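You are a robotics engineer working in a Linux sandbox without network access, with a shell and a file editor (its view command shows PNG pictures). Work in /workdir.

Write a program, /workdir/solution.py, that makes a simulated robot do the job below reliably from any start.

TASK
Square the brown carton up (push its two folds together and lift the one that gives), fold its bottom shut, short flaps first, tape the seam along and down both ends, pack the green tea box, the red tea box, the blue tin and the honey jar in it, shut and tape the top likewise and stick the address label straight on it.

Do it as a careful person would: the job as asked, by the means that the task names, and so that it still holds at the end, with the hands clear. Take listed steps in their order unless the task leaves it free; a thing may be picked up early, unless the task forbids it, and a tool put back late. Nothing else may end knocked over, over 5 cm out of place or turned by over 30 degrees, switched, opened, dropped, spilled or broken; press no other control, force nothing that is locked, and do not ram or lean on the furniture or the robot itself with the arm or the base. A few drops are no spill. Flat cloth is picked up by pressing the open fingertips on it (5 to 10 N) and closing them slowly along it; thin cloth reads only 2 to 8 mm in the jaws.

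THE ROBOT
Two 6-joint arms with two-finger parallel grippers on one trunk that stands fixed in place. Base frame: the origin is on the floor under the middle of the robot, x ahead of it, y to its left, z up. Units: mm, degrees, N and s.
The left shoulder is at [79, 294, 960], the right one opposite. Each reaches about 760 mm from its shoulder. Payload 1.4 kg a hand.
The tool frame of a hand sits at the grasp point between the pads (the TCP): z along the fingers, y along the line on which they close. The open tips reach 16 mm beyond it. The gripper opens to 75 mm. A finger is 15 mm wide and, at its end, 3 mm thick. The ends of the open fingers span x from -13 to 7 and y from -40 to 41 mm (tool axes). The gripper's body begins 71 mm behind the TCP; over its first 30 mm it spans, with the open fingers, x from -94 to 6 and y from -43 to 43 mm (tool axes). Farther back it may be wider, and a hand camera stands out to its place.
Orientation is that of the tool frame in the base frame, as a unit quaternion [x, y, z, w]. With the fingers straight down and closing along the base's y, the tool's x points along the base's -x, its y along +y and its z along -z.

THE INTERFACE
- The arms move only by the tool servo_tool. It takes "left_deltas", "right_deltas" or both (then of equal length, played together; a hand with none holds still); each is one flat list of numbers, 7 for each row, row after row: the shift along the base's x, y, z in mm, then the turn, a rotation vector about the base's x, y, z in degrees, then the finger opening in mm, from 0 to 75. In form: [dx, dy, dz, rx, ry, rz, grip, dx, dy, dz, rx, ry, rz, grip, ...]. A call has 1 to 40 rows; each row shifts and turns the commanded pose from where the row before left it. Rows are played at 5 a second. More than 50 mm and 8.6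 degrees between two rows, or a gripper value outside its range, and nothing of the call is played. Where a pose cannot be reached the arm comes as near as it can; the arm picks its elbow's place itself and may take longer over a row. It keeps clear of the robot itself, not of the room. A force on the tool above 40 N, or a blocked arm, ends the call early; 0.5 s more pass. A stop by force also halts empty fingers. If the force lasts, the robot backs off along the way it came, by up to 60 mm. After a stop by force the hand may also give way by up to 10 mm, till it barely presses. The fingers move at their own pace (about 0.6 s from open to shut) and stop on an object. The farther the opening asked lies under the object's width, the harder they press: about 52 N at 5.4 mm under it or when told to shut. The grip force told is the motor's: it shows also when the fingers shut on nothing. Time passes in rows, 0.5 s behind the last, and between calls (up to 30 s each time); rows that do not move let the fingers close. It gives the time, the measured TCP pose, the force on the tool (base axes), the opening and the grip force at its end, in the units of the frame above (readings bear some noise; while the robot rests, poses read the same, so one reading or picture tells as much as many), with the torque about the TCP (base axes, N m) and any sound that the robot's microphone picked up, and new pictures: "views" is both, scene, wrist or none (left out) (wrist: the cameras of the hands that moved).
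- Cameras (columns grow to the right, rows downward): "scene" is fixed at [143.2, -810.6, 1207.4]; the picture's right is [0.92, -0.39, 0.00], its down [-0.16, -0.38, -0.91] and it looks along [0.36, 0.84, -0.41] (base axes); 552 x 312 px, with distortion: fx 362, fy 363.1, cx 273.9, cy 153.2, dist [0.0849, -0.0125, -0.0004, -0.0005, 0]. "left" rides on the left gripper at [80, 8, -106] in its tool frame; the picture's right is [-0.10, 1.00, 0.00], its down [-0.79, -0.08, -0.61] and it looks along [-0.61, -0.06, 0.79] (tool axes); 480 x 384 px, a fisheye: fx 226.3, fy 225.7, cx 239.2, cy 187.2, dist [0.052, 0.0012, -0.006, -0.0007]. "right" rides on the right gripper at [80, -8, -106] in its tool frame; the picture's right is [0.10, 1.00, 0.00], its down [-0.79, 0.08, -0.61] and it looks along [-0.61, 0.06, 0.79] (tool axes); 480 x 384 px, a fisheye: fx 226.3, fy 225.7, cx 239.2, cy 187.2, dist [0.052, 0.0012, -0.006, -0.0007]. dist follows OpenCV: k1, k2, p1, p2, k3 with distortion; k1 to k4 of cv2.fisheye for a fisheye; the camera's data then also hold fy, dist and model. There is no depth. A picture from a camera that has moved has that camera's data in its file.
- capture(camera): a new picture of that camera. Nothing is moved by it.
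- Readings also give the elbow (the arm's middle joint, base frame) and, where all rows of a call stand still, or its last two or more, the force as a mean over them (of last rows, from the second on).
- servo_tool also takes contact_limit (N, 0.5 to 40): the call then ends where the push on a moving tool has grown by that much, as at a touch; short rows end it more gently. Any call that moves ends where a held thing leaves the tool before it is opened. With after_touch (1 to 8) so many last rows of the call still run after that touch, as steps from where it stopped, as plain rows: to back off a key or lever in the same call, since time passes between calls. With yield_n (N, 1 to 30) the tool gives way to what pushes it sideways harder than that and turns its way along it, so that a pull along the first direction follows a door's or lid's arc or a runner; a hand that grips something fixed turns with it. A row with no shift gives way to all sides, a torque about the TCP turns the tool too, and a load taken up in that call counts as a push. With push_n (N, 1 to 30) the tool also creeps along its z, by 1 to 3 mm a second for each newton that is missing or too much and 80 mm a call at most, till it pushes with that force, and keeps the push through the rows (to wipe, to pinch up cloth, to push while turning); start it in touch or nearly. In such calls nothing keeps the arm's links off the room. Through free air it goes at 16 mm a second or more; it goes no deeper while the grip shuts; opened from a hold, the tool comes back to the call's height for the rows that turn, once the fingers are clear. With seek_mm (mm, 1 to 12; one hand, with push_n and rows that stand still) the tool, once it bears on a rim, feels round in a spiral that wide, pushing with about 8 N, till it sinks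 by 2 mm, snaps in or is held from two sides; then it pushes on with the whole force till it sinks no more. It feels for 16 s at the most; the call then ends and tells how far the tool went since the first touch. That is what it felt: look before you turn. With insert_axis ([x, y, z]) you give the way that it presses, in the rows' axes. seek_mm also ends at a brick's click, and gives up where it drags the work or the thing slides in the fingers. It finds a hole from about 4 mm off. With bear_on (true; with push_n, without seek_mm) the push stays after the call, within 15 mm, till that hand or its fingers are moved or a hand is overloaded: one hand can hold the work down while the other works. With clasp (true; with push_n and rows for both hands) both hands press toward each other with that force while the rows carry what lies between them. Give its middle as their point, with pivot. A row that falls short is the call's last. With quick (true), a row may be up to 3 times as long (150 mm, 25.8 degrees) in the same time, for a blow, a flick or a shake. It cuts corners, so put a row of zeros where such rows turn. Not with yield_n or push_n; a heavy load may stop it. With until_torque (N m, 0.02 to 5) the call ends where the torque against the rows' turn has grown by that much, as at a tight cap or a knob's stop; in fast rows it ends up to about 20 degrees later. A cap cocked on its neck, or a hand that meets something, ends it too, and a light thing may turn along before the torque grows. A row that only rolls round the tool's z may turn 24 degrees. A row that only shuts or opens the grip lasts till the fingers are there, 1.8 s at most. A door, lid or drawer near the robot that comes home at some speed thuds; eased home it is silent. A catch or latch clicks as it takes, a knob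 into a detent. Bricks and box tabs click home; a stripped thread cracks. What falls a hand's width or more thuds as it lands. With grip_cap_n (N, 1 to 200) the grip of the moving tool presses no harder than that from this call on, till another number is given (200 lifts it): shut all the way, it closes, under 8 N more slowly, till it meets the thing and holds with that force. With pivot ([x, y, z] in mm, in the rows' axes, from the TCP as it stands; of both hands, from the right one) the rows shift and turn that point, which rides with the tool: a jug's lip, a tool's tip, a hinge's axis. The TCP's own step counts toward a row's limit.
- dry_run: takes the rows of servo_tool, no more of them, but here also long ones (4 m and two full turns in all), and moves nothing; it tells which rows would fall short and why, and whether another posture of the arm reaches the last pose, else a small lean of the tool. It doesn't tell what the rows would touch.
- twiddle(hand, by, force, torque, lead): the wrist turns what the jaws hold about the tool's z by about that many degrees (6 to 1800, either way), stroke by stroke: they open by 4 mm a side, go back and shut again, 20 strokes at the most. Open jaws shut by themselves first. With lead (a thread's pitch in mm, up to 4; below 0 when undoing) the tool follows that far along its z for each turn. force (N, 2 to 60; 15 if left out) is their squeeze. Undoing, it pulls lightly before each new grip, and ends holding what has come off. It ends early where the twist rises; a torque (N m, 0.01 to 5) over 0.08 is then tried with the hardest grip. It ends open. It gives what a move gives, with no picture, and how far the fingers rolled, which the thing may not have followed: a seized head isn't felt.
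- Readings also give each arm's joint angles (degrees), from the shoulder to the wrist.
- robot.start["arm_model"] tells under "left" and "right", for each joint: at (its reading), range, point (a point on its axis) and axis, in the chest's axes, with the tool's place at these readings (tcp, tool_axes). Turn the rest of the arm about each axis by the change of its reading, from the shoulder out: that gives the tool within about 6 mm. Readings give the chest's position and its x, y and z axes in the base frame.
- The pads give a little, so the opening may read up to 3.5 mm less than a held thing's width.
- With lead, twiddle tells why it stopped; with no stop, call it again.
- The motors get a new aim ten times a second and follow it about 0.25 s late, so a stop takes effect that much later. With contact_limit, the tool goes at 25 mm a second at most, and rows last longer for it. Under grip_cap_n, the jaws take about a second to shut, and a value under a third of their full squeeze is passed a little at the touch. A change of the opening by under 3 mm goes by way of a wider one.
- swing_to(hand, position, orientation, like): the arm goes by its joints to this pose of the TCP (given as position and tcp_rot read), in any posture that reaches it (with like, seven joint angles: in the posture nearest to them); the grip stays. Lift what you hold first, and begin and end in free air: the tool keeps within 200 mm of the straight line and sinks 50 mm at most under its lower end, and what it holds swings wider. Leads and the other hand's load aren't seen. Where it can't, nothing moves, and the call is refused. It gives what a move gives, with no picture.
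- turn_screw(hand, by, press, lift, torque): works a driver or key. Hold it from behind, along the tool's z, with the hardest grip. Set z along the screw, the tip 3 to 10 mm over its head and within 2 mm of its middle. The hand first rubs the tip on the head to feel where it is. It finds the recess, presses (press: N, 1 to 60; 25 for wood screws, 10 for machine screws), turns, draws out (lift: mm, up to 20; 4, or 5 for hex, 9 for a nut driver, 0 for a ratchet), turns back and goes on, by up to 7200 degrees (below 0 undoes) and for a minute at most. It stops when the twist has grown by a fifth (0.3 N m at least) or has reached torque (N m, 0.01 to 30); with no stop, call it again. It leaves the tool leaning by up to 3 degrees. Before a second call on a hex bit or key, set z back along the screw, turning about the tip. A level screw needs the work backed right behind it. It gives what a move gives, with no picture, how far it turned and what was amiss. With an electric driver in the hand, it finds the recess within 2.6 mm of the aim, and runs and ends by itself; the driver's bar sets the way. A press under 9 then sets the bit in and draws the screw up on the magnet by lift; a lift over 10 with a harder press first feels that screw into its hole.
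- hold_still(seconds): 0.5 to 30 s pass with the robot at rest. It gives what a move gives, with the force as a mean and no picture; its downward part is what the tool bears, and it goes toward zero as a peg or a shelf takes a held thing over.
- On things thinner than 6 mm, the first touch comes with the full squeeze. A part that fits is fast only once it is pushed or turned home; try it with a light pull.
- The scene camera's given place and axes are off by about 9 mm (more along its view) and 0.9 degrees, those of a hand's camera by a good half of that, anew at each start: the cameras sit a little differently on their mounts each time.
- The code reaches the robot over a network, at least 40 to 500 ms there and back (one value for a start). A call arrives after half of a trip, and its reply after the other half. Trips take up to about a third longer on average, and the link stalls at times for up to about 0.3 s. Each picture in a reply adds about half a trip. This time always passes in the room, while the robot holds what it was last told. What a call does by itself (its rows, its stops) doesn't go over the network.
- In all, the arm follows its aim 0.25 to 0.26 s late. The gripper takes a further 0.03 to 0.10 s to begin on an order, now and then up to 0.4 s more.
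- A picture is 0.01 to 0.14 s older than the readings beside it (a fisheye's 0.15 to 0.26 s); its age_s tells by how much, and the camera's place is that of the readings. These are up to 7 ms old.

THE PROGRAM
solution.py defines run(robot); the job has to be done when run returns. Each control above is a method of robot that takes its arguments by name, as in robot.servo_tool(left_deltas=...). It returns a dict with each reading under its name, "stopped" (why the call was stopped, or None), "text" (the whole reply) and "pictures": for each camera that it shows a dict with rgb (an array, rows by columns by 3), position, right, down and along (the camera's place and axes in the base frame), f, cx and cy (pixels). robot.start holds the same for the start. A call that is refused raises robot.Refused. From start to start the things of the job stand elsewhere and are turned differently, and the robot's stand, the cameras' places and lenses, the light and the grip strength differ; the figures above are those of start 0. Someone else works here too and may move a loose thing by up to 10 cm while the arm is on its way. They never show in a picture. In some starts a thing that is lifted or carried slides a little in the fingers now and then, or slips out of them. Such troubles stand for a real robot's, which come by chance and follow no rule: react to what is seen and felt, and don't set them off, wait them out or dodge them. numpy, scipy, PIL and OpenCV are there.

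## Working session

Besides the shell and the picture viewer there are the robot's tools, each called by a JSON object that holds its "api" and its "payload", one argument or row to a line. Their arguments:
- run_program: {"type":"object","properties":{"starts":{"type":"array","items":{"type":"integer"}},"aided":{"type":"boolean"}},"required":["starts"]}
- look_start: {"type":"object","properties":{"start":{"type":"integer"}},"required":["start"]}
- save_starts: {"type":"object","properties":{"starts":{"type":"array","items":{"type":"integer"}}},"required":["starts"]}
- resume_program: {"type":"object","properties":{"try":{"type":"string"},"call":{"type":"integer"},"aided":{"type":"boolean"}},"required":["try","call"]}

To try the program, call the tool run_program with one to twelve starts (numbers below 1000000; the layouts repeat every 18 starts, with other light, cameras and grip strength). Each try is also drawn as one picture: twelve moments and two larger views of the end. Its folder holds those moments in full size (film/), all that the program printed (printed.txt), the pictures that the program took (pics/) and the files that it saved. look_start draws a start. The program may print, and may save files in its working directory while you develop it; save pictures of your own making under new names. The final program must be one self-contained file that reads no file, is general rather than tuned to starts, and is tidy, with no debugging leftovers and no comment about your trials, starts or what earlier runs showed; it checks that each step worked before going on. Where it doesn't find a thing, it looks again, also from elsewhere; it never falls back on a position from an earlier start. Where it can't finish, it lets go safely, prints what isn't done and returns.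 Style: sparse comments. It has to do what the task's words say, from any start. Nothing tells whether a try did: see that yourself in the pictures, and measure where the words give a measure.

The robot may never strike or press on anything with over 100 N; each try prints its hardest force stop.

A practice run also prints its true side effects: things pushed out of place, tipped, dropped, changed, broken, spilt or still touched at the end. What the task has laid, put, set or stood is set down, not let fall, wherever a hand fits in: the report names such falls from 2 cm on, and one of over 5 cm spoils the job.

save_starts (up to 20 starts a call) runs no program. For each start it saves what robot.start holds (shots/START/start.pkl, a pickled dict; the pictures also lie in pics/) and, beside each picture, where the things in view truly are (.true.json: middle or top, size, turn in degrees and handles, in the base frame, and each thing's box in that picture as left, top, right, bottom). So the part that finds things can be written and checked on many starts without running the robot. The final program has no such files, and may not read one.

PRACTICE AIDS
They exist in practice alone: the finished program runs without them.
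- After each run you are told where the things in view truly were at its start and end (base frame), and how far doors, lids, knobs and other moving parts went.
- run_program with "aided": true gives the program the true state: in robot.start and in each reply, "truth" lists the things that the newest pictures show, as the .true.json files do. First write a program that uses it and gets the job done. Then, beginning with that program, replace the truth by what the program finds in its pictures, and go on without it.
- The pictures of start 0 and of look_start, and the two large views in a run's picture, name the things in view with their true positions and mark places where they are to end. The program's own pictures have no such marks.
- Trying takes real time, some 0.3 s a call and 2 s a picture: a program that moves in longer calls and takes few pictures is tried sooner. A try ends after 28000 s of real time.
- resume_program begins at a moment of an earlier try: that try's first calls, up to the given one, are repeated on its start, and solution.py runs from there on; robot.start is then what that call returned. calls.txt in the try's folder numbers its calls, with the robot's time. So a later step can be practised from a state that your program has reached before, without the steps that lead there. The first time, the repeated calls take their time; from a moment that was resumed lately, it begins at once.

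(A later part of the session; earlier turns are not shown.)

```bash
cd /workdir && ./sum
```

```text
07:57:40
058_start0 #38 t122 == s1
#78 ['left hand  (row 4: the arm would meet the other arm; short by 7.0 mm and 1.0 degrees)']
#78 t235 TROUBLE a move was cut short square:1181 erect:1166 withdraw:721 move:693 play:710 dC[-108 64 -4][0 -0 0] lw117 rb4
#87 MOVED brown carton [7 49 0]
EXC Failed('the carton is not where it should be') run:1810 attempt:1673 inspect:1043 review:962
058_start2 #38 t115 == s1
#55 ["left hand  (row 17: the arm would meet the robot's body; short by 5.0 mm and 3.0 degrees)"]
#55 t183 TROUBLE a move was cut short square:1181 erect:1153 pin:1129 approach:1795 approach:636 travel:897 travel:769 move:693 play:710 dC[-0 -1 0][-0 -0 -0] lw2
#79 MOVED brown carton [8 -16 0]
#81 ["left hand  (row 17: the arm would meet the robot's body; short by 4.0 mm and 2.0 degrees)"]
#81 t244 TROUBLE a move was cut short square:1181 erect:1153 pin:1129 approach:1795 approach:636 travel:897 travel:769 move:693 play:710 dC[-0 -0 1][-0 -0 -0] lw2
EXC Failed('a move was cut short') run:1810 attempt:1666 square:1181 erect:1153 pin:1129 approach:1795 approach:636 travel:897 travel:769 move:693 play:710
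058_start3 #38 t119 == s1
#77 ['left hand  (row 5: the arm would meet the other arm; short by 7.0 mm and 1.0 degrees)']
#77 t228 TROUBLE a move was cut short square:1181 erect:1166 withdraw:721 move:693 play:710 dC[-109 63 -3][0 0 0] lw118 rb4
#86 MOVED brown carton [7 47 0]
EXC Failed('the carton is not where it should be') run:1810 attempt:1673 inspect:1043 review:962
058_start4 #38 t118 == s1
#25 MOVED leaflet [10 33 5]
#27 MOVED leaflet [-32 -15 0]
#34 MOVED leaflet [7 -8 -1]
#48 MOVED leaflet [13 -7 -4]
#54 ["left hand  (row 19: the arm would meet the robot's body; short by 6.0 mm and 5.0 degrees)"]
#54 t186 TROUBLE a move was cut short square:1181 erect:1153 pin:1129 approach:1795 approach:636 travel:897 travel:769 move:693 play:710 dC[-0 0 0][0 -0 0] lw2
058_start5 
EXC KeyError('carton') run:1810 attempt:1668 trouble:1803 show:1775 true:1760 carton:875
058_start6 #383 t943 == s4
#48 ['stops so far: 1', 'stopped in row 29 (left hand): the arm was blocked (hand on something outside); the commanded pose is now the measured one']
#48 t167 TROUBLE a move was cut short square:1180 make_room:1120 deed:1077 move:693 play:710 dC[-39 -0 -97][-0 -3 -0] lw2
#49 ['stops so far: 1']
#50 ['stops so far: 1']
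#51 ['stops so far: 1']
#52 ['stops so far: 1']
058_start7 #589 t1432 == s14
#82 MOVED red tea box [2 8 0]
#87 MOVED brown carton [4 15 0]
#198 SLID tape gun [51 -20 18] [42 -17 21]
#237 SLID tape gun [43 -16 19] [43 -15 11]
#238 SLID tape gun [43 -15 11] [50 -18 18]
#287 SLID green tea box [-14 1 14] [-14 -4 14]
058_start8 #38 t118 == s1
#70 ["left hand  (row 10: the arm would meet the robot's body; short by 3.0 mm and 1.0 degrees)"]
#70 t213 TROUBLE a move was cut short square:1181 erect:1153 pin:1136 move:693 play:710
#71 ["left hand  (row 1: the arm would meet the robot's body; short by 7.0 mm and 0.0 degrees)"]
EXC Failed('a move was cut short') run:1810 attempt:1669 let_go:1652 move:693 play:710
058_start9 #38 t133 == s1
#54 t206 TROUBLE the left arm cannot reach [251 -284 781] square:1181 erect:1153 pin:1129 <lambda>:1127 __call__:619 reach:670 dC[1 -0 -0][0 0 -0] lw2
#65 ["left hand  (row 23: the arm would meet the robot's body; short by 5.0 mm and 4.0 degrees)"]
#65 t248 TROUBLE a move was cut short square:1181 erect:1153 pin:1129 approach:1795 approach:636 travel:897 travel:769 move:693 play:710 dC[-1 0 -1][0 0 -0] lw2
EXC Failed('a move was cut short') run:1810 attempt:1666 square:1181 erect:1153 pin:1129 approach:1795 approach:636 travel:897 travel:769 move:693 play:710
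058_start10 #38 t120 == s1
#55 ["left hand  (row 21: the arm would meet the robot's body; short by 4.0 mm and 3.0 degrees)"]
#55 t186 TROUBLE a move was cut short square:1181 erect:1153 pin:1129 approach:1795 approach:636 travel:897 travel:769 move:693 play:710 dC[-1 -2 1][0 -0 -0] lw2
#79 MOVED brown carton [8 -8 0]
#81 ["left hand  (row 18: the arm would meet the robot's body; short by 5.0 mm and 3.0 degrees)"]
#81 t252 TROUBLE a move was cut short square:1181 erect:1153 pin:1129 approach:1795 approach:636 travel:897 travel:769 move:693 play:710 dC[-0 -1 0][-0 -1 -0] lw2
EXC Failed('a move was cut short') run:1810 attempt:1666 square:1181 erect:1153 pin:1129 approach:1795 approach:636 travel:897 travel:769 move:693 play:710
058_start11 #38 t115 == s1
#65 ['stops so far: 1', 'stopped in row 13 (left hand): the arm was blocked (hand on something outside); the commanded pose is now the measured one']
#65 t199 TROUBLE a move was cut short square:1181 erect:1153 pin:1136 move:693 play:710 dC[3 -0 -3][0 -0 -0] lw2
#66 ['stops so far: 1']
#67 ['stops so far: 1']
#68 ['stops so far: 1']
#69 ['stops so far: 1']
058_start17 #38 t133 == s1
#77 ['left hand  (row 5: the arm would meet the other arm; short by 9.0 mm and 1.0 degrees)']
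#77 t256 TROUBLE a move was cut short square:1181 erect:1166 withdraw:721 move:693 play:710 dC[-108 63 -2][0 -0 0] lw118 rb4
#87 MOVED brown carton [1 42 0]
EXC Failed('the carton is not where it should be') run:1810 attempt:1673 inspect:1043 review:962
```

```bash
cd /workdir && wc -l src/*.py && cat mk && cat go.py
```

```text
  110 src/body.py
  202 src/cam.py
  318 src/carton.py
  123 src/dev.py
  181 src/find.py
   45 src/job.py
  117 src/kin.py
  140 src/pack.py
  238 src/rig.py
  169 src/rig0.py
  150 src/shape.py
  172 src/tape.py
 1965 total
#!/bin/bash
# mk RES UPTO [file]
cd /workdir; (cat src/{kin,body,shape,cam,rig,find,carton,tape,pack,job,dev}.py; echo "RES, UPTO = $1, $2"; cat ${3:-go.py}) > solution.py; python3 -m py_compile solution.py; date +%T


class G(Dev, Job):
    def trouble(self, e):
        import traceback
        self.show('TROUBLE %s %s' % (str(e)[:120], ' '.join('%s:%d' % (t.name, t.lineno) for t in traceback.extract_tb(e.__traceback__)[1:])), [])

@guarded
def run(robot):
    g = G(robot, RES)
    for k, (name, step) in enumerate(g.steps()):
        if k < getattr(g, 'done', 0): continue
        g.attempt(step); g.done = k + 1; g.mark('s%d' % (k + 1))
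        if g.done == UPTO: break
```

```bash
cd /workdir && cat src/kin.py src/body.py src/shape.py
```

```text
import copy

import cv2
import numpy as np
from scipy.ndimage import gaussian_filter1d
from scipy.spatial.transform import Rotation as Rot

HANDS = ('left', 'right')
SIDE = {'left': 1.0, 'right': -1.0}
X, Y, Z = np.eye(3)


def unit(v):
    v = np.asarray(v, float)
    return v / np.linalg.norm(v)


def turn(axis, deg):
    K = np.cross(np.eye(3), unit(axis))
    a = np.radians(deg)[..., None, None]
    return np.eye(3) + np.sin(a) * K + (1.0 - np.cos(a)) * (K @ K)


def rotvec(R):
    return Rot.from_matrix(R).as_rotvec(degrees=True)


def from_rotvec(v):
    return Rot.from_rotvec(v, degrees=True).as_matrix()


def sd(deg):
    return np.sin(np.radians(deg))


def cd(deg):
    return np.cos(np.radians(deg))


def pose(p=(0, 0, 0), R=np.eye(3)):
    T = np.zeros(np.broadcast_shapes(np.shape(p)[:-1], np.shape(R)[:-2]) + (4, 4))
    T[..., :3, :3], T[..., :3, 3], T[..., 3, 3] = R, p, 1.0
    return T


def spun(axis, deg):
    return pose(R=turn(axis, deg))


def inv(T):
    return np.linalg.inv(T)


def at(T, p):
    return np.asarray(p, float) @ T[:3, :3].T + T[:3, 3]


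def heading(v):
    return np.degrees(np.arctan2(v[1], v[0]))


def axes(z, x):
    """Axes with the given z, and x as near to the given one as may be."""
    z = unit(z)
    x = unit(np.asarray(x, float) - z * np.dot(x, z))
    return np.column_stack([x, np.cross(z, x), z])


def blend(A, B, t):
    return pose(A[:3, 3] + t * (B[:3, 3] - A[:3, 3]), from_rotvec(t * rotvec(B[:3, :3] @ A[:3, :3].T)) @ A[:3, :3])


def wrap(a, period=360.0):
    return (a + period / 2) % period - period / 2


def grid(*ranges):
    return np.stack(np.meshgrid(*ranges, indexing='ij'), -1).reshape(-1, len(ranges)).astype(float)


LOW = np.array([-148.0, -88.0, 20.0, -88.0, 2.0, -118.0])
HIGH = np.array([173.0, 118.0, 175.0, 88.0, 178.0, 118.0])
STIFFNESS = np.array([80.0, 80.0, 80.0, 10.0, 10.0, 10.0])


def chain(hand, q):
    """Tool pose, and each joint's point and axis, at the six joint angles."""
    s = SIDE[hand]
    q = np.moveaxis(np.asarray(q, float), -1, 0)
    R = turn(Z, -s * q[0])
    p1 = np.array([60.0, 300.0 * s, 960.0]) + 0.0 * R[..., 0]
    p2 = p1 + 20.0 * R[..., 0]
    p3 = p2 + 264.0 * (R @ turn(Y, q[1]))[..., 2]
    p4 = p3 + 252.2 * (R @ turn(Y, q[1] + q[2] - 13.76))[..., 2]
    R4 = R @ turn(Y, q[1] + q[2] + q[3])
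    p5 = p4 + 74.0 * R4[..., 2]
    R5 = R4 @ turn(X, -s * (q[4] - 90.0))
    R6 = R5 @ turn(Z, -s * q[5])
    return (pose(p5 + R6 @ [44.0, 0.0, 166.2], R6), np.stack([p1, p2, p3, p4, p5, p5], -2),
            np.stack([-s * R[..., 2], R[..., 1], R[..., 1], R[..., 1], -s * R4[..., 0], -s * R5[..., 2]], -2))


def joints(hand, T):
    """Joint angles for a tool pose and their least margin in degrees (below 0: out of reach)."""
    s = SIDE[hand]
    w = np.moveaxis(T[..., :3, :] @ [-44.0, 0.0, -166.2, 1.0] - [60.0, 300.0 * s, 960.0], -1, 0)
    az = heading(w)
    M = turn(Z, -az) @ T[..., :3, :3]
    pitch = wrap(heading([M[..., 2, 2], M[..., 0, 2]]) - 135.0) + 135.0
    side = np.degrees(np.arcsin(np.clip(-M[..., 1, 2], -1, 1)))
    roll = heading([M[..., 1, 1], M[..., 1, 0]])
    r, h = np.hypot(w[0], w[1]) - 20.0 - 74.0 * sd(pitch), w[2] - 74.0 * cd(pitch)
    c = (r * r + h * h - 264.0 ** 2 - 252.2 ** 2) / (2 * 264.0 * 252.2)
    bend = np.degrees(np.arccos(np.clip(c, -1, 1)))
    q2, q3 = heading([h, r]) - heading([264.0 + 252.2 * cd(bend), 252.2 * sd(bend)]), bend + 13.76
    q = np.stack([-s * az, q2, q3, pitch - q2 - q3, 90.0 - s * side, -s * roll], -1)
    return q, np.minimum(q - LOW, HIGH - q).min(-1) - 100.0 * np.maximum(0.0, c - 1.0)


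TABLE = 740.0
TIP = np.array([-3.0, 0.0, 16.0])
FINGER = np.array([(2, 14.5, 1.6), (-8, 14.5, 1.6), (3, 3, 3), (-19, 3, 3), (1, -11, 4.5), (-15, -11, 4.5),
                   (-31, -11, 4.5), (0, -27, 7), (-22, -27, 7), (-43, -27, 7), (-5, -45, 12), (-32, -45, 12),
                   (-57, -45, 12), (-5, -61, 12), (-42, -62, 12), (-80, -62, 12)])
PALM = np.array([(x, y, -79, 14) for x in (-8, -44, -80) for y in (-30, 0, 30)]
                + [(-44, 0, -112, 30), (-44, 0, -150, 32), (-44, 0, -188, 34), (-80, 0, -105, 16),
                   (0, 0, -126, 10), (25, 0, -124, 11), (52, 0, -122, 12), (82, 0, -116, 22)], float)
RADII = np.concatenate([FINGER[:, 2], FINGER[:, 2], PALM[:, 3], [42, 44, 36, 36, 40, 45, 55, 45, 45, 45, 48]])
ROOM = np.concatenate([np.tile(np.clip(0.14 * (16 - FINGER[:, 1]), 2, 12), 2), np.full(len(PALM), 14), np.full(11, 20)])
HAND = 2 * len(FINGER) + len(PALM)
UPPER = np.arange(len(RADII) - 4, len(RADII))
LENS = {h: pose([79.4, 7.9 * s, -106.1], axes([-0.61, -0.06 * s, 0.79], [-0.1 * s, 1, 0])) for h, s in SIDE.items()}
TIPS = np.r_[:4, len(FINGER):len(FINGER) + 4]


def box(T, lo, hi):
    lo, hi = np.array(lo, float), np.array(hi, float)
    return inv(T @ pose((lo + hi) / 2)), np.abs(hi - lo) / 2


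def gaps(P, boxes):
    """Distance of each point from the nearest box; one with two half sizes is round."""
    flat = P.reshape(-1, 3).T
    best = np.full(flat.shape[1], 1e3)
    for T, half in boxes:
        p = np.abs(T[:3, :3] @ flat + T[:3, 3:])
        d = (p if len(half) == 3 else np.array([np.hypot(p[0], p[1]), p[2]])) - half[:, None]
        best = np.minimum(best, np.sqrt((np.maximum(d, 0) ** 2).sum(0)) + np.minimum(d.max(0), 0))
    return best.reshape(P.shape[:-1])


def apart(P, Q, radii):
    square = (P * P).sum(-1)[..., None] + (Q * Q).sum(-1)[..., None, :] - 2 * P @ np.swapaxes(Q, -1, -2)
    return (np.sqrt(np.abs(square)) - radii).min(-1)


STAND = box(np.eye(4), [-300, -420, 788], [168, 420, 860])
MAST = box(np.eye(4), [-100, -40, 0], [0, 40, 2000])
TOP = box(np.eye(4), [0, -2000, 0], [2000, 2000, TABLE])
USUAL = np.r_[0, 0.15, np.zeros(12), -1.3, 0, -0.95, 0]
DOUBT = np.r_[0.25, 0.25, 0.3, 2.3, 1.3, 2.1, 4.3, 3.5, 4.6, 0.35, 0.45, 0.3, 10.0, 2.3, 1.5, 0.13, 0.3, 0.2]


class Arm:
    """Geometry of one arm. Joint angles are as read; poses are as they truly are."""

    def __init__(self, hand):
        self.hand = hand
        self.state, self.gain = USUAL, np.array([0.975, 1.0, 1.04], np.float32)
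        self.hold()

    @property
    def state(self):
        return self.errors

    @state.setter
    def state(self, errors):
        foot = pose([60.0, 300.0 * SIDE[self.hand], 900.0])
        self.errors, self.offset = errors, errors[:6]
        self.mount = pose(errors[6:9], from_rotvec(errors[9:12]))
        self.base = foot @ pose(errors[12:15], from_rotvec(errors[15:18])) @ inv(foot)

    def hold(self, balls=np.zeros((0, 4)), weight=0.0, centre=(0, 0, 0)):
        self.held, self.weight, self.centre = np.array(balls, float), weight, centre
        self.radii = np.concatenate([RADII, self.held[:, 3]])
        self.room = np.concatenate([ROOM, np.full(len(balls), 10.0)])

    def sag(self, q):
        """What the gears give, unread, under the hand and its load."""
        return 0.1 * (self.give(q, -11.0 * Z, (-35, 0, -122)) + self.give(q, -self.weight * Z, self.centre))

    def tool(self, q):
        return self.base @ chain(self.hand, q + self.offset + self.sag(q))[0]

    def solve(self, T):
        q, margin = joints(self.hand, inv(self.base) @ T)
        q = q - self.offset
        return q, np.minimum(np.minimum(q - LOW, HIGH - q).min(-1), margin + 5.0)

    def give(self, q, force, point):
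        """How far the joints must be aimed past q to put this force on a point of the tool."""
        T, P, A = chain(self.hand, q + self.offset)
        arms = (T[..., :3, :3] @ np.asarray(point, float)[..., None])[..., 0] + T[..., :3, 3]
        torque = (A * np.cross(arms[..., None, :] - P, np.asarray(force, float)[..., None, :])).sum(-1)
        return np.degrees(torque / 1000.0 / STIFFNESS)

    def balls(self, q, grip):
        T, P, A = chain(self.hand, q + self.offset)
        fingers = [np.column_stack([FINGER[:, 0], s * (grip / 2 + FINGER[:, 2]), FINGER[:, 1]]) for s in (1, -1)]
        place = lambda p: p @ np.swapaxes(T[..., :3, :3], -1, -2) + T[..., None, :3, 3]
        _, p2, p3, p4, p5, _ = np.moveaxis(P, -2, 0)
        links = ([p5 + 65.0 * SIDE[self.hand] * A[..., 4, :]] + [p4 + t * (p3 - p4) for t in np.linspace(0, 1, 6)]
                 + [p3 + t * (p2 - p3) for t in (0.25, 0.5, 0.75, 1.0)])
        return at(self.base, np.concatenate([place(np.vstack(fingers + [PALM[:, :3]])), np.stack(links, -2),
                                             place(self.held[:, :3])], -2))

    def clearance(self, q, grip, boxes, touched=(), other=None):
        """Least gap round the arm as a share of what is wanted; the fingertips may meet the touched boxes."""
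        P = self.balls(q, grip)
        gap = gaps(P, touched)
        gap[..., TIPS] = 1e3
        gap = np.minimum(gap, gaps(P, boxes))
        free = np.r_[:HAND, len(RADII):len(self.radii)]
        gap[..., free] = np.minimum(gap[..., free], apart(P[..., free, :], P[..., UPPER, :], RADII[UPPER] + 6.0))
        if other is not None:
            gap = np.minimum(gap, apart(P, *other) - 10.0)
        return ((gap - self.radii) / self.room).min(-1)


TEAL, CARD, GREEN, RED, GOLD, BLUE, WHITE, DARK, TAPE = range(9)


class Prism:
    """A convex prism along its own z; colour is that of its ends, or None where they are not looked for."""

    def __init__(self, outline, low, high, colour):
        p = np.array(outline, float)
        along = np.roll(p, -1, 0) - p
        size = np.linalg.norm(along, axis=1)
        out = np.column_stack([along[:, 1], -along[:, 0], 0 * size]) / size[:, None]
        self.low, self.high, self.colour = low, high, colour
        self.corners = np.vstack([np.column_stack([p, z + 0 * size]) for z in (low, high)])
        self.normals = np.vstack([out, -Z, Z])
        self.levels = (self.corners @ self.normals.T).max(0)
        spots = [(k, (i + 0.5) / n) for k, n in enumerate(np.ceil(size / 14.0).astype(int)) for i in range(n)]
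        self.rim = np.array([(*(p[k] + t * along[k]), 0.0) for k, t in spots])
        self.out = out[[k for k, _ in spots]]

    def box(self, T):
        frame, half = box(T, self.corners.min(0), self.corners.max(0))
        return frame, half[len(self.corners) > 8:]

    def cast(self, origin, rays):
        """Distance along each ray to the prism."""
        slope = rays @ self.normals.T
        slope[np.abs(slope) < 1e-9] = 1e-9
        t = (self.levels - self.normals @ origin) / slope
        near, far = np.where(slope < 0, t, -np.inf).max(-1), np.where(slope > 0, t, np.inf).min(-1)
        return np.where((near < far) & (near > 0), near, np.inf)


def slab(lo, hi, colour=None):
    return Prism([(lo[0], lo[1]), (hi[0], lo[1]), (hi[0], hi[1]), (lo[0], hi[1])], lo[2], hi[2], colour)


def drum(centre, radius, low, high, colour=None):
    a = np.arange(0, 360, 20)
    return Prism(centre + radius / cd(10) * np.column_stack([cd(a), sd(a)]), low, high, colour)


GOODS = ('green tea box', 'red tea box', 'blue tin', 'honey jar')
SHAPES = {
    'green tea box': [slab((-42.5, -26, 0), (42.5, 26, 40), GREEN)],
    'red tea box': [slab((-42.5, -26, 0), (42.5, 26, 40), RED)],
    'blue tin': [drum((0, 0), 28.5, 0, 39.5, GOLD)],
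    'honey jar': [drum((0, 0), 23, 0, 30), drum((0, 0), 21.5, 30, 40.5, GOLD)],
    'label feeder': [slab((-60, -49, 0), (60, 59.5, 73.5), DARK), slab((-38.5, -83.3, 74.5), (38.5, 32, 75), WHITE)],
    'label': [slab((-57, -38, -0.5), (57, 38, 0), WHITE)],
    'tape gun': [slab((-153, -27.5, 11), (-23, -7.5, 45), RED), drum((36, 8), 54, 0, 53, TAPE),
                 drum((36, 8), 36.5, 53, 54, RED), drum((141.5, -50.5), 12, 0, 54, DARK), slab((85, -45, 0), (138, 0, 5))],
    'leaflet': [slab((-210, 0, -120), (210, 322, 0), WHITE)],
}


class Thing:
    """Something on the table; its state is x, y, z and heading."""

    def __init__(self, name, state):
        self.name, self.state = name, np.array(state, float)

    def changed(self, state):
        twin = copy.copy(self)
        twin.state = np.array(state, float)
        return twin

    @property
    def T(self):
        return pose(self.state[:3], turn(Z, self.state[3]))

    def parts(self):
        T = self.T @ spun(X, 54.5) if self.name == 'leaflet' else self.T
        return [(T, prism) for prism in SHAPES[self.name]]

    def boxes(self):
        return [prism.box(T) for T, prism in self.parts()]


LENGTH, WIDTH, HEIGHT, BOARD, FLAP = 220.0, 150.0, 101.5, 3.5, 75.8
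RIGHT, BACK, LEFT, FRONT = range(4)
SKEW, NEAR, FAR = 4, slice(5, 9), slice(9, 13)
CREASES = [HEIGHT / 2 - BOARD, HEIGHT / 2] * 2
WALLS = [slab((-n / 2 - 1, -c, -BOARD / 2), (n / 2 + 1, c, BOARD / 2), CARD) for n, c in zip([WIDTH, LENGTH] * 2, CREASES)]
FLAPS = [slab((2.8 - n / 2, 0, -BOARD / 2), (n / 2 - 2.8, FLAP, BOARD / 2), CARD) for n in [WIDTH, LENGTH] * 4]


class Carton(Thing):
    """T lies in the middle, with x along the length and z toward the end being worked on; roll turns it about x.

    The state goes on with the angle between the walls and those of the four near and the four far flaps.
    """

    def __init__(self, x, y, yaw):
        super().__init__('carton', [x, y, TABLE + 6.2, yaw, 2.1] + [0.0] * 8)
        self.roll = 90.0

    @property
    def T(self):
        return super().T @ spun(X, self.roll)

    def wall(self, k):
        skew = self.state[SKEW]
        side = pose(WIDTH / 2 * turn(Z, skew)[:, 0]) if k % 2 else pose(LENGTH / 2 * X, turn(Z, skew - 180.0))
        return spun(Z, 180.0 * (k // 2)) @ side @ pose(BOARD / 2 * Y)

    def hinge(self, k, angle=None):
        """Frame of flap k in the carton: x along its crease, y out of the carton, z toward its edge."""
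        angle = self.state[5 + k] if angle is None else angle
        return self.wall(k % 4) @ spun(Y, 180.0 * (k // 4)) @ pose(CREASES[k % 4] * Z, turn(X, angle))

    def parts(self):
        frames = np.array([self.hinge(k) for k in range(8)] + [self.wall(k) for k in range(4)])
        return list(zip(self.T @ frames @ spun(X, 90.0), FLAPS + WALLS))

    def folded(self, angles):
        state = self.state.copy()
        for k, angle in angles.items():
            state[5 + k] = angle
        return self.changed(state)

    def sheared(self, skew):
        """The same carton with its front wall left where it is."""
        state = self.state.copy()
        state[:3] = at(self.T, WIDTH / 2 * (turn(Z, skew) - turn(Z, state[SKEW]))[:, 0])
        state[SKEW] = skew
        return self.changed(state)

    def reversed(self):
        """The same carton, told from its other end."""
        order = np.array([RIGHT, FRONT, LEFT, BACK])
        twin = self.changed([*self.state[:SKEW], 180.0 - self.state[SKEW], *self.state[FAR][order], *self.state[NEAR][order]])
        twin.roll = wrap(self.roll + 180.0)
        return twin

    @property
    def closed(self):
        return self.state[FAR].min() > 80.0

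    @property
    def place(self):
        return np.array([*self.state[[0, 1, 3]], self.roll])

    def placed(self, x, y, yaw, roll):
        """The same carton resting on the table elsewhere."""
        twin = self.changed([x, y, 0.0, yaw, *self.state[SKEW:]])
        twin.roll = roll
        twin.state[2] = TABLE - min(at(T, prism.corners)[:, 2].min() for T, prism in twin.parts())
        return twin
```

```bash
cd /workdir && cat src/rig.py
```

```text
class Failed(Exception):
    pass


FRICTION = np.array([0.13, 0.35, 0.25, 0.2, 0.2, 0.25])
ATTITUDES = np.array([turn(Z, az) @ turn(Y, 180.0 - lean) @ turn(Z, roll)
                      for lean in range(0, 91, 10)
                      for az in np.linspace(0, 360, max(1, int(34 * sd(lean))), endpoint=False)
                      for roll in range(0, 360, 20)])
POINTING = pose(R=ATTITUDES) @ pose(-TIP)


def other(hand):
    return HANDS[hand == 'left']


def short(value, wanted):
    return np.maximum(0.0, 1.0 - value / wanted)


def strain(margin):
    return 3.0 * short(margin, 9.0) ** 2 + 0.2 * short(margin, 30.0)


def squeeze(room):
    return 3.0 * short(room, 1.0) ** 2 + 0.2 * short(room, 2.0)


class Stance:
    """How a hand is held in a work frame. Called, it gives the joint angles that put a force on the frame's origin."""

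    def __init__(self, rig, hand, grip, cost, G, spin=np.zeros(3)):
        self.rig, self.hand, self.grip, self.cost, self.G, self.spin = rig, hand, grip, cost, G, spin
        self.arm, self.point = rig.arm[hand], inv(G)[:3, 3]

    def __call__(self, frame, force=(0, 0, 0), share=0.0, back=0.0):
        G = pose(R=from_rotvec((np.clip(share, 0, 1) - 0.5) * self.spin)) @ self.G @ pose(-back * Z)
        return self.rig.reach(self.hand, frame @ G, force, self.point)

    def shapes(self, marks):
        return [(self.arm.balls(self.arm.solve(T @ pose(R=from_rotvec(t * self.spin)) @ self.G)[0], self.grip), self.arm.radii)
                for t, (T, _, _) in zip(np.linspace(-0.5, 0.5, len(marks)), marks)]

    def lag(self, frame):
        """How far the hand stays behind the frame, with what the gears give unread."""
        q, aim = self.rig.q[self.hand], self.rig.aim[self.hand]
        return frame[:3, 3] - at(self.arm.tool(q + 0.1 * (q - aim)), self.point)

    def lack(self, frame, *ways):
        """The further force each way which would make up for the lag in these ways."""
        give = np.radians(self.arm.give(self.rig.q[self.hand], ways, self.point))
        return np.linalg.solve(1100.0 * give * STIFFNESS @ give.T + np.eye(len(ways)), ways @ self.lag(frame)).squeeze()

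    def approach(self, far, near=None):
        self.rig.travel(self.hand, far, self.grip)
        self.rig.settle(**{self.hand: far if near is None else near})


class Rig:
    """Moves both arms along joint paths."""

    def __init__(self, robot):
        self.robot = robot
        self.arm = {h: Arm(h) for h in HANDS}
        self.take(robot.start)
        self.sent = dict(self.q)
        self.aim = dict(self.q)
        self.bias = {h: np.zeros(6) for h in HANDS}
        self.drag = {h: np.zeros(6) for h in HANDS}
        self.grip = {h: 75.0 for h in HANDS}
        self.dice = np.random.default_rng(0)

    def take(self, reply):
        self.now = reply
        self.q = {h: np.delete(reply[h + '_joint angles'], 2) for h in HANDS}

    def boxes(self, *without):
        return [STAND, MAST, TOP]

    def tool(self, h):
        return self.arm[h].tool(self.q[h])

    def shape(self, h, q=None):
        return self.arm[h].balls(self.q[h] if q is None else q, self.grip[h]), self.arm[h].radii

    def reach(self, h, T, force=(0, 0, 0), point=(0, 0, 0)):
        q, margin = self.arm[h].solve(T)
        if margin < -1.5:
            raise Failed(f'the {h} arm cannot reach {T[:3, 3].round()}')
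        return q + self.arm[h].give(q, force, point) - self.arm[h].sag(q)

    def move(self, step=20.0, grip=None, rest=0, **options):
        """Takes each named hand through its joint angles or poses; with both, they pass their points together."""
        paths = {h: options.pop(h) for h in HANDS if h in options}
        paths = {h: [self.aim[h]] + [p if np.ndim(p) == 1 else self.reach(h, p)
                                     for p in (path if isinstance(path, list) else [path])] for h, path in paths.items()}
        for h in paths:
            self.grip[h] = float(self.grip[h] if grip is None else grip.get(h, self.grip[h]) if isinstance(grip, dict) else grip)
        rows = []
        for k in range(1, max(map(len, paths.values()))):
            legs = {h: (p[min(k - 1, len(p) - 1)], p[min(k, len(p) - 1)]) for h, p in paths.items()}
            count = 1
            for h, (a, b) in legs.items():
                T = chain(h, np.linspace(a, b, 9))[0]
                way = np.linalg.norm(np.diff(T[:, :3, 3], axis=0), axis=1).max() / step
                spin = np.linalg.norm(rotvec(T[1:, :3, :3] @ np.swapaxes(T[:-1, :3, :3], 1, 2)), axis=1).max() / 6.5
                count = max(count, int(np.ceil(8 * max(way, spin))), int(np.ceil(np.abs(b - a).max() / 8)))
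            rows += [{h: a + (b - a) * (i + 1) / count for h, (a, b) in legs.items()} for i in range(count)]
        rows += rows[-1:] * rest
        views = options.pop('views', 'none')
        for k in range(0, len(rows), 40):
            self.play(rows[k:k + 40], dict(options, views=views if k + 40 >= len(rows) else 'none'))

    def play(self, rows, options):
        for h in rows[0]:
            arm, deltas = self.arm[h], []
            for row in rows:
                self.drag[h] = np.clip(self.drag[h] + 3.0 * (row[h] - self.aim[h]), -FRICTION, FRICTION)
                q = row[h] + self.bias[h] + self.drag[h] + arm.give(row[h], arm.weight * Z, arm.centre)
                q = np.clip(q, LOW, HIGH)
                A, B = chain(h, self.sent[h])[0], chain(h, q)[0]
                deltas += [*(B[:3, 3] - A[:3, 3]), *rotvec(B[:3, :3] @ A[:3, :3].T), self.grip[h]]
                self.aim[h], self.sent[h] = row[h], q
            options[h + '_deltas'] = [float(d) for d in deltas]
        self.take(self.robot.servo_tool(**options))
        if self.now['stopped'] or 'out of reach' in self.now['text']:
            for h in rows[0]:
                self.aim[h] = self.sent[h] = self.q[h]
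            raise Failed('a move was cut short')

    def wait(self, seconds):
        self.take(self.robot.hold_still(seconds=seconds))

    def jaws(self, h, grip, **options):
        self.move(grip=grip, rest=2, **{h: self.aim[h]}, **options)
        return self.now[h + '_opening']

    def withdraw(self, *hands, back=30.0):
        """Takes the force off the hands and draws them back along their fingers."""
        self.move(12.0, **{h: [self.q[h], self.tool(h) @ pose(-back * Z)] for h in hands})

    def settle(self, rounds=2, **goals):
        """Trims the aim in free air until the hands are where they should be."""
        goals = {h: g if np.ndim(g) == 1 else self.reach(h, g) for h, g in goals.items()}
        if any(np.abs(q - self.aim[h]).max() > 1e-6 for h, q in goals.items()):
            self.move(step=12.0, **goals)
        for _ in range(rounds):
            off = {h: q for h, q in goals.items()
                   if np.linalg.norm((self.arm[h].tool(q) - self.tool(h))[:3, 3]) > 1.2}
            for h, q in off.items():
                self.bias[h] = np.clip(self.bias[h] + q - self.q[h], -2.5, 2.5)
                self.aim[h] = self.q[h]
            if off:
                self.move(**off)

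    def route(self, h, goal, grip):
        arm, start, rest, boxes = self.arm[h], self.aim[h], self.shape(other(h)), self.boxes()
        ends = arm.clearance(np.array([start, goal]), grip, boxes, other=rest)
        weights = np.array([1.0, 1.0, 0.8, 0.5, 0.4, 0.2])

        def fault(nodes, spacing):
            along = np.concatenate([[0], np.cumsum(np.linalg.norm(np.diff(nodes, axis=0) * weights, axis=1) + 1e-6)])
            s = np.linspace(0, along[-1], int(along[-1] / spacing) + 3)
            q = np.column_stack([np.interp(s, along, column) for column in nodes.T])
            wanted = np.minimum(1.5, np.minimum(ends[0] + 0.08 * s, ends[1] + 0.08 * (along[-1] - s)) - 0.2)
            return max(0.0, (wanted - arm.clearance(q, grip, boxes, other=rest)).max()), along[-1]

        best = np.linspace(start, goal, 4)
        bad, length = fault(best, 1.2)
        for k in range(900 * (bad > 0)):
            nodes = best.copy() if k % 4 else np.linspace(start, goal, 4)
            noise = self.dice.normal(size=(2, 6)) * self.dice.integers(0, 2, (2, 1)) + self.dice.normal(size=6) * (k % 3 == 0)
            nodes[1:3] = np.clip(nodes[1:3] + noise * self.dice.choice([2.0, 5.0, 12.0]) / np.sqrt(weights), LOW + 3, HIGH - 3)
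            rough = fault(nodes, 8.0)
            if 200 * rough[0] + rough[1] < 200 * bad + length:
                fine = fault(nodes, 1.2)
                if 200 * fine[0] + fine[1] < 200 * bad + length:
                    best, (bad, length) = nodes, fine
            if bad == 0 and k > 60:
                break
        if bad > 0.9:
            raise Failed(f'the {h} arm finds no free way')
        return list(best[1:])

    def travel(self, h, goal, grip=None, **options):
        goal = goal if np.ndim(goal) == 1 else self.reach(h, goal)
        grip = self.grip[h] if grip is None else grip
        self.move(**{h: self.route(h, goal, grip)}, **{'step': 32.0, **options}, grip=grip)

    def stance(self, h, marks, grip, choices=POINTING, liking=lambda R: 0.0, rivals=None, swing=False, without=('carton',)):
        """The best of the choices (tool poses in a work frame) for passing marks of (frame, force, touched boxes).

        With swing, the tool may be turned about the frame's origin, and go on turning on the way.
        """
        arm, boxes = self.arm[h], self.boxes(*without)

        def costs(G, spin, keep):
            cost = liking(G[:, :3, :3]) + (np.linalg.norm(spin, axis=1) / 120.0) ** 2
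            solved, margins, point = [], [], inv(G)[:, :3, 3]
            for t, (T, force, _) in zip(np.linspace(-0.5, 0.5, len(marks)), marks):
                q, margin = arm.solve(T @ pose(R=from_rotvec(t * spin)) @ G)
                aimed = q + arm.give(q, force, point) if np.any(force) and len(G) < 1000 else q
                margins.append(np.minimum(margin, np.minimum(aimed - LOW, HIGH - aimed).min(-1) + 2))
                solved.append((q, aimed))
            cost += strain(np.min(margins, 0)) + 20.0 * np.any(np.abs(np.diff([q for q, _ in solved], axis=0)) > 130, axis=(0, 2))
            order = np.argsort(cost)[:keep]
            room = np.full(len(order), 9.0)
            for k in np.roll(np.arange(len(marks)), 1):
                (q, aimed), rival = solved[k], rivals and rivals[min(k, len(rivals) - 1)]
                room = np.minimum(room, arm.clearance(q[order], grip, boxes, marks[k][2], rival))
                if aimed is not q:
                    room = np.minimum(room, arm.clearance(aimed[order], grip, [STAND], other=rival) + 1.0)
                total = cost[order] + squeeze(room)
                alive = np.argsort(total)[:max(40, len(order) // 3)]
                order, room, total = order[alive], room[alive], total[alive]
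            return total[:8], G[order[:8]], spin[order[:8]]

        cost, G, spin = costs(choices, np.zeros((len(choices), 3)), 1200)
        for spread in (8.0, 6.0, 5.0, 4.0, 2.0) * swing:
            noise = self.dice.normal(size=(2, 15 * len(G), 3)) * spread
            noise[:, :len(G)] = 0
            cost, G, spin = costs(pose(R=from_rotvec(noise[0])) @ np.tile(G, (15, 1, 1)), np.tile(spin, (15, 1)) + 2 * noise[1], 120)
        return Stance(self, h, grip, cost[0], G[0], spin[0])

    def vantage(self, h, target, distance=280.0, towards=Z):
        """Joint angles from which the hand's camera has the target in the clear part of its picture."""
        arm = self.arm[h]
        sights = pose(target, ATTITUDES[ATTITUDES[:, 2, 2] < -0.4])
        spans = np.array([0.7, 0.85, 1.0, 1.2])
        eyes = np.concatenate([sights @ pose(-distance * span * Z) for span in spans])
        q, margin = arm.solve(eyes @ spun(X, -21.0) @ inv(LENS[h]))
        cost = (4.0 * (1.0 + eyes[:, :3, 2] @ unit(towards)) + np.repeat(np.abs(spans - 1.0), len(sights))
                + 5.0 * short(margin, 6.0) + np.abs(q - self.aim[h]).max(1) / 250.0)
        order = np.argsort(cost)[:1500]
        room = arm.clearance(q[order], self.grip[h], self.boxes(), other=self.shape(other(h)))
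        return q[order[np.argmin(cost[order] + 8.0 * short(room, 2.0))]]
```

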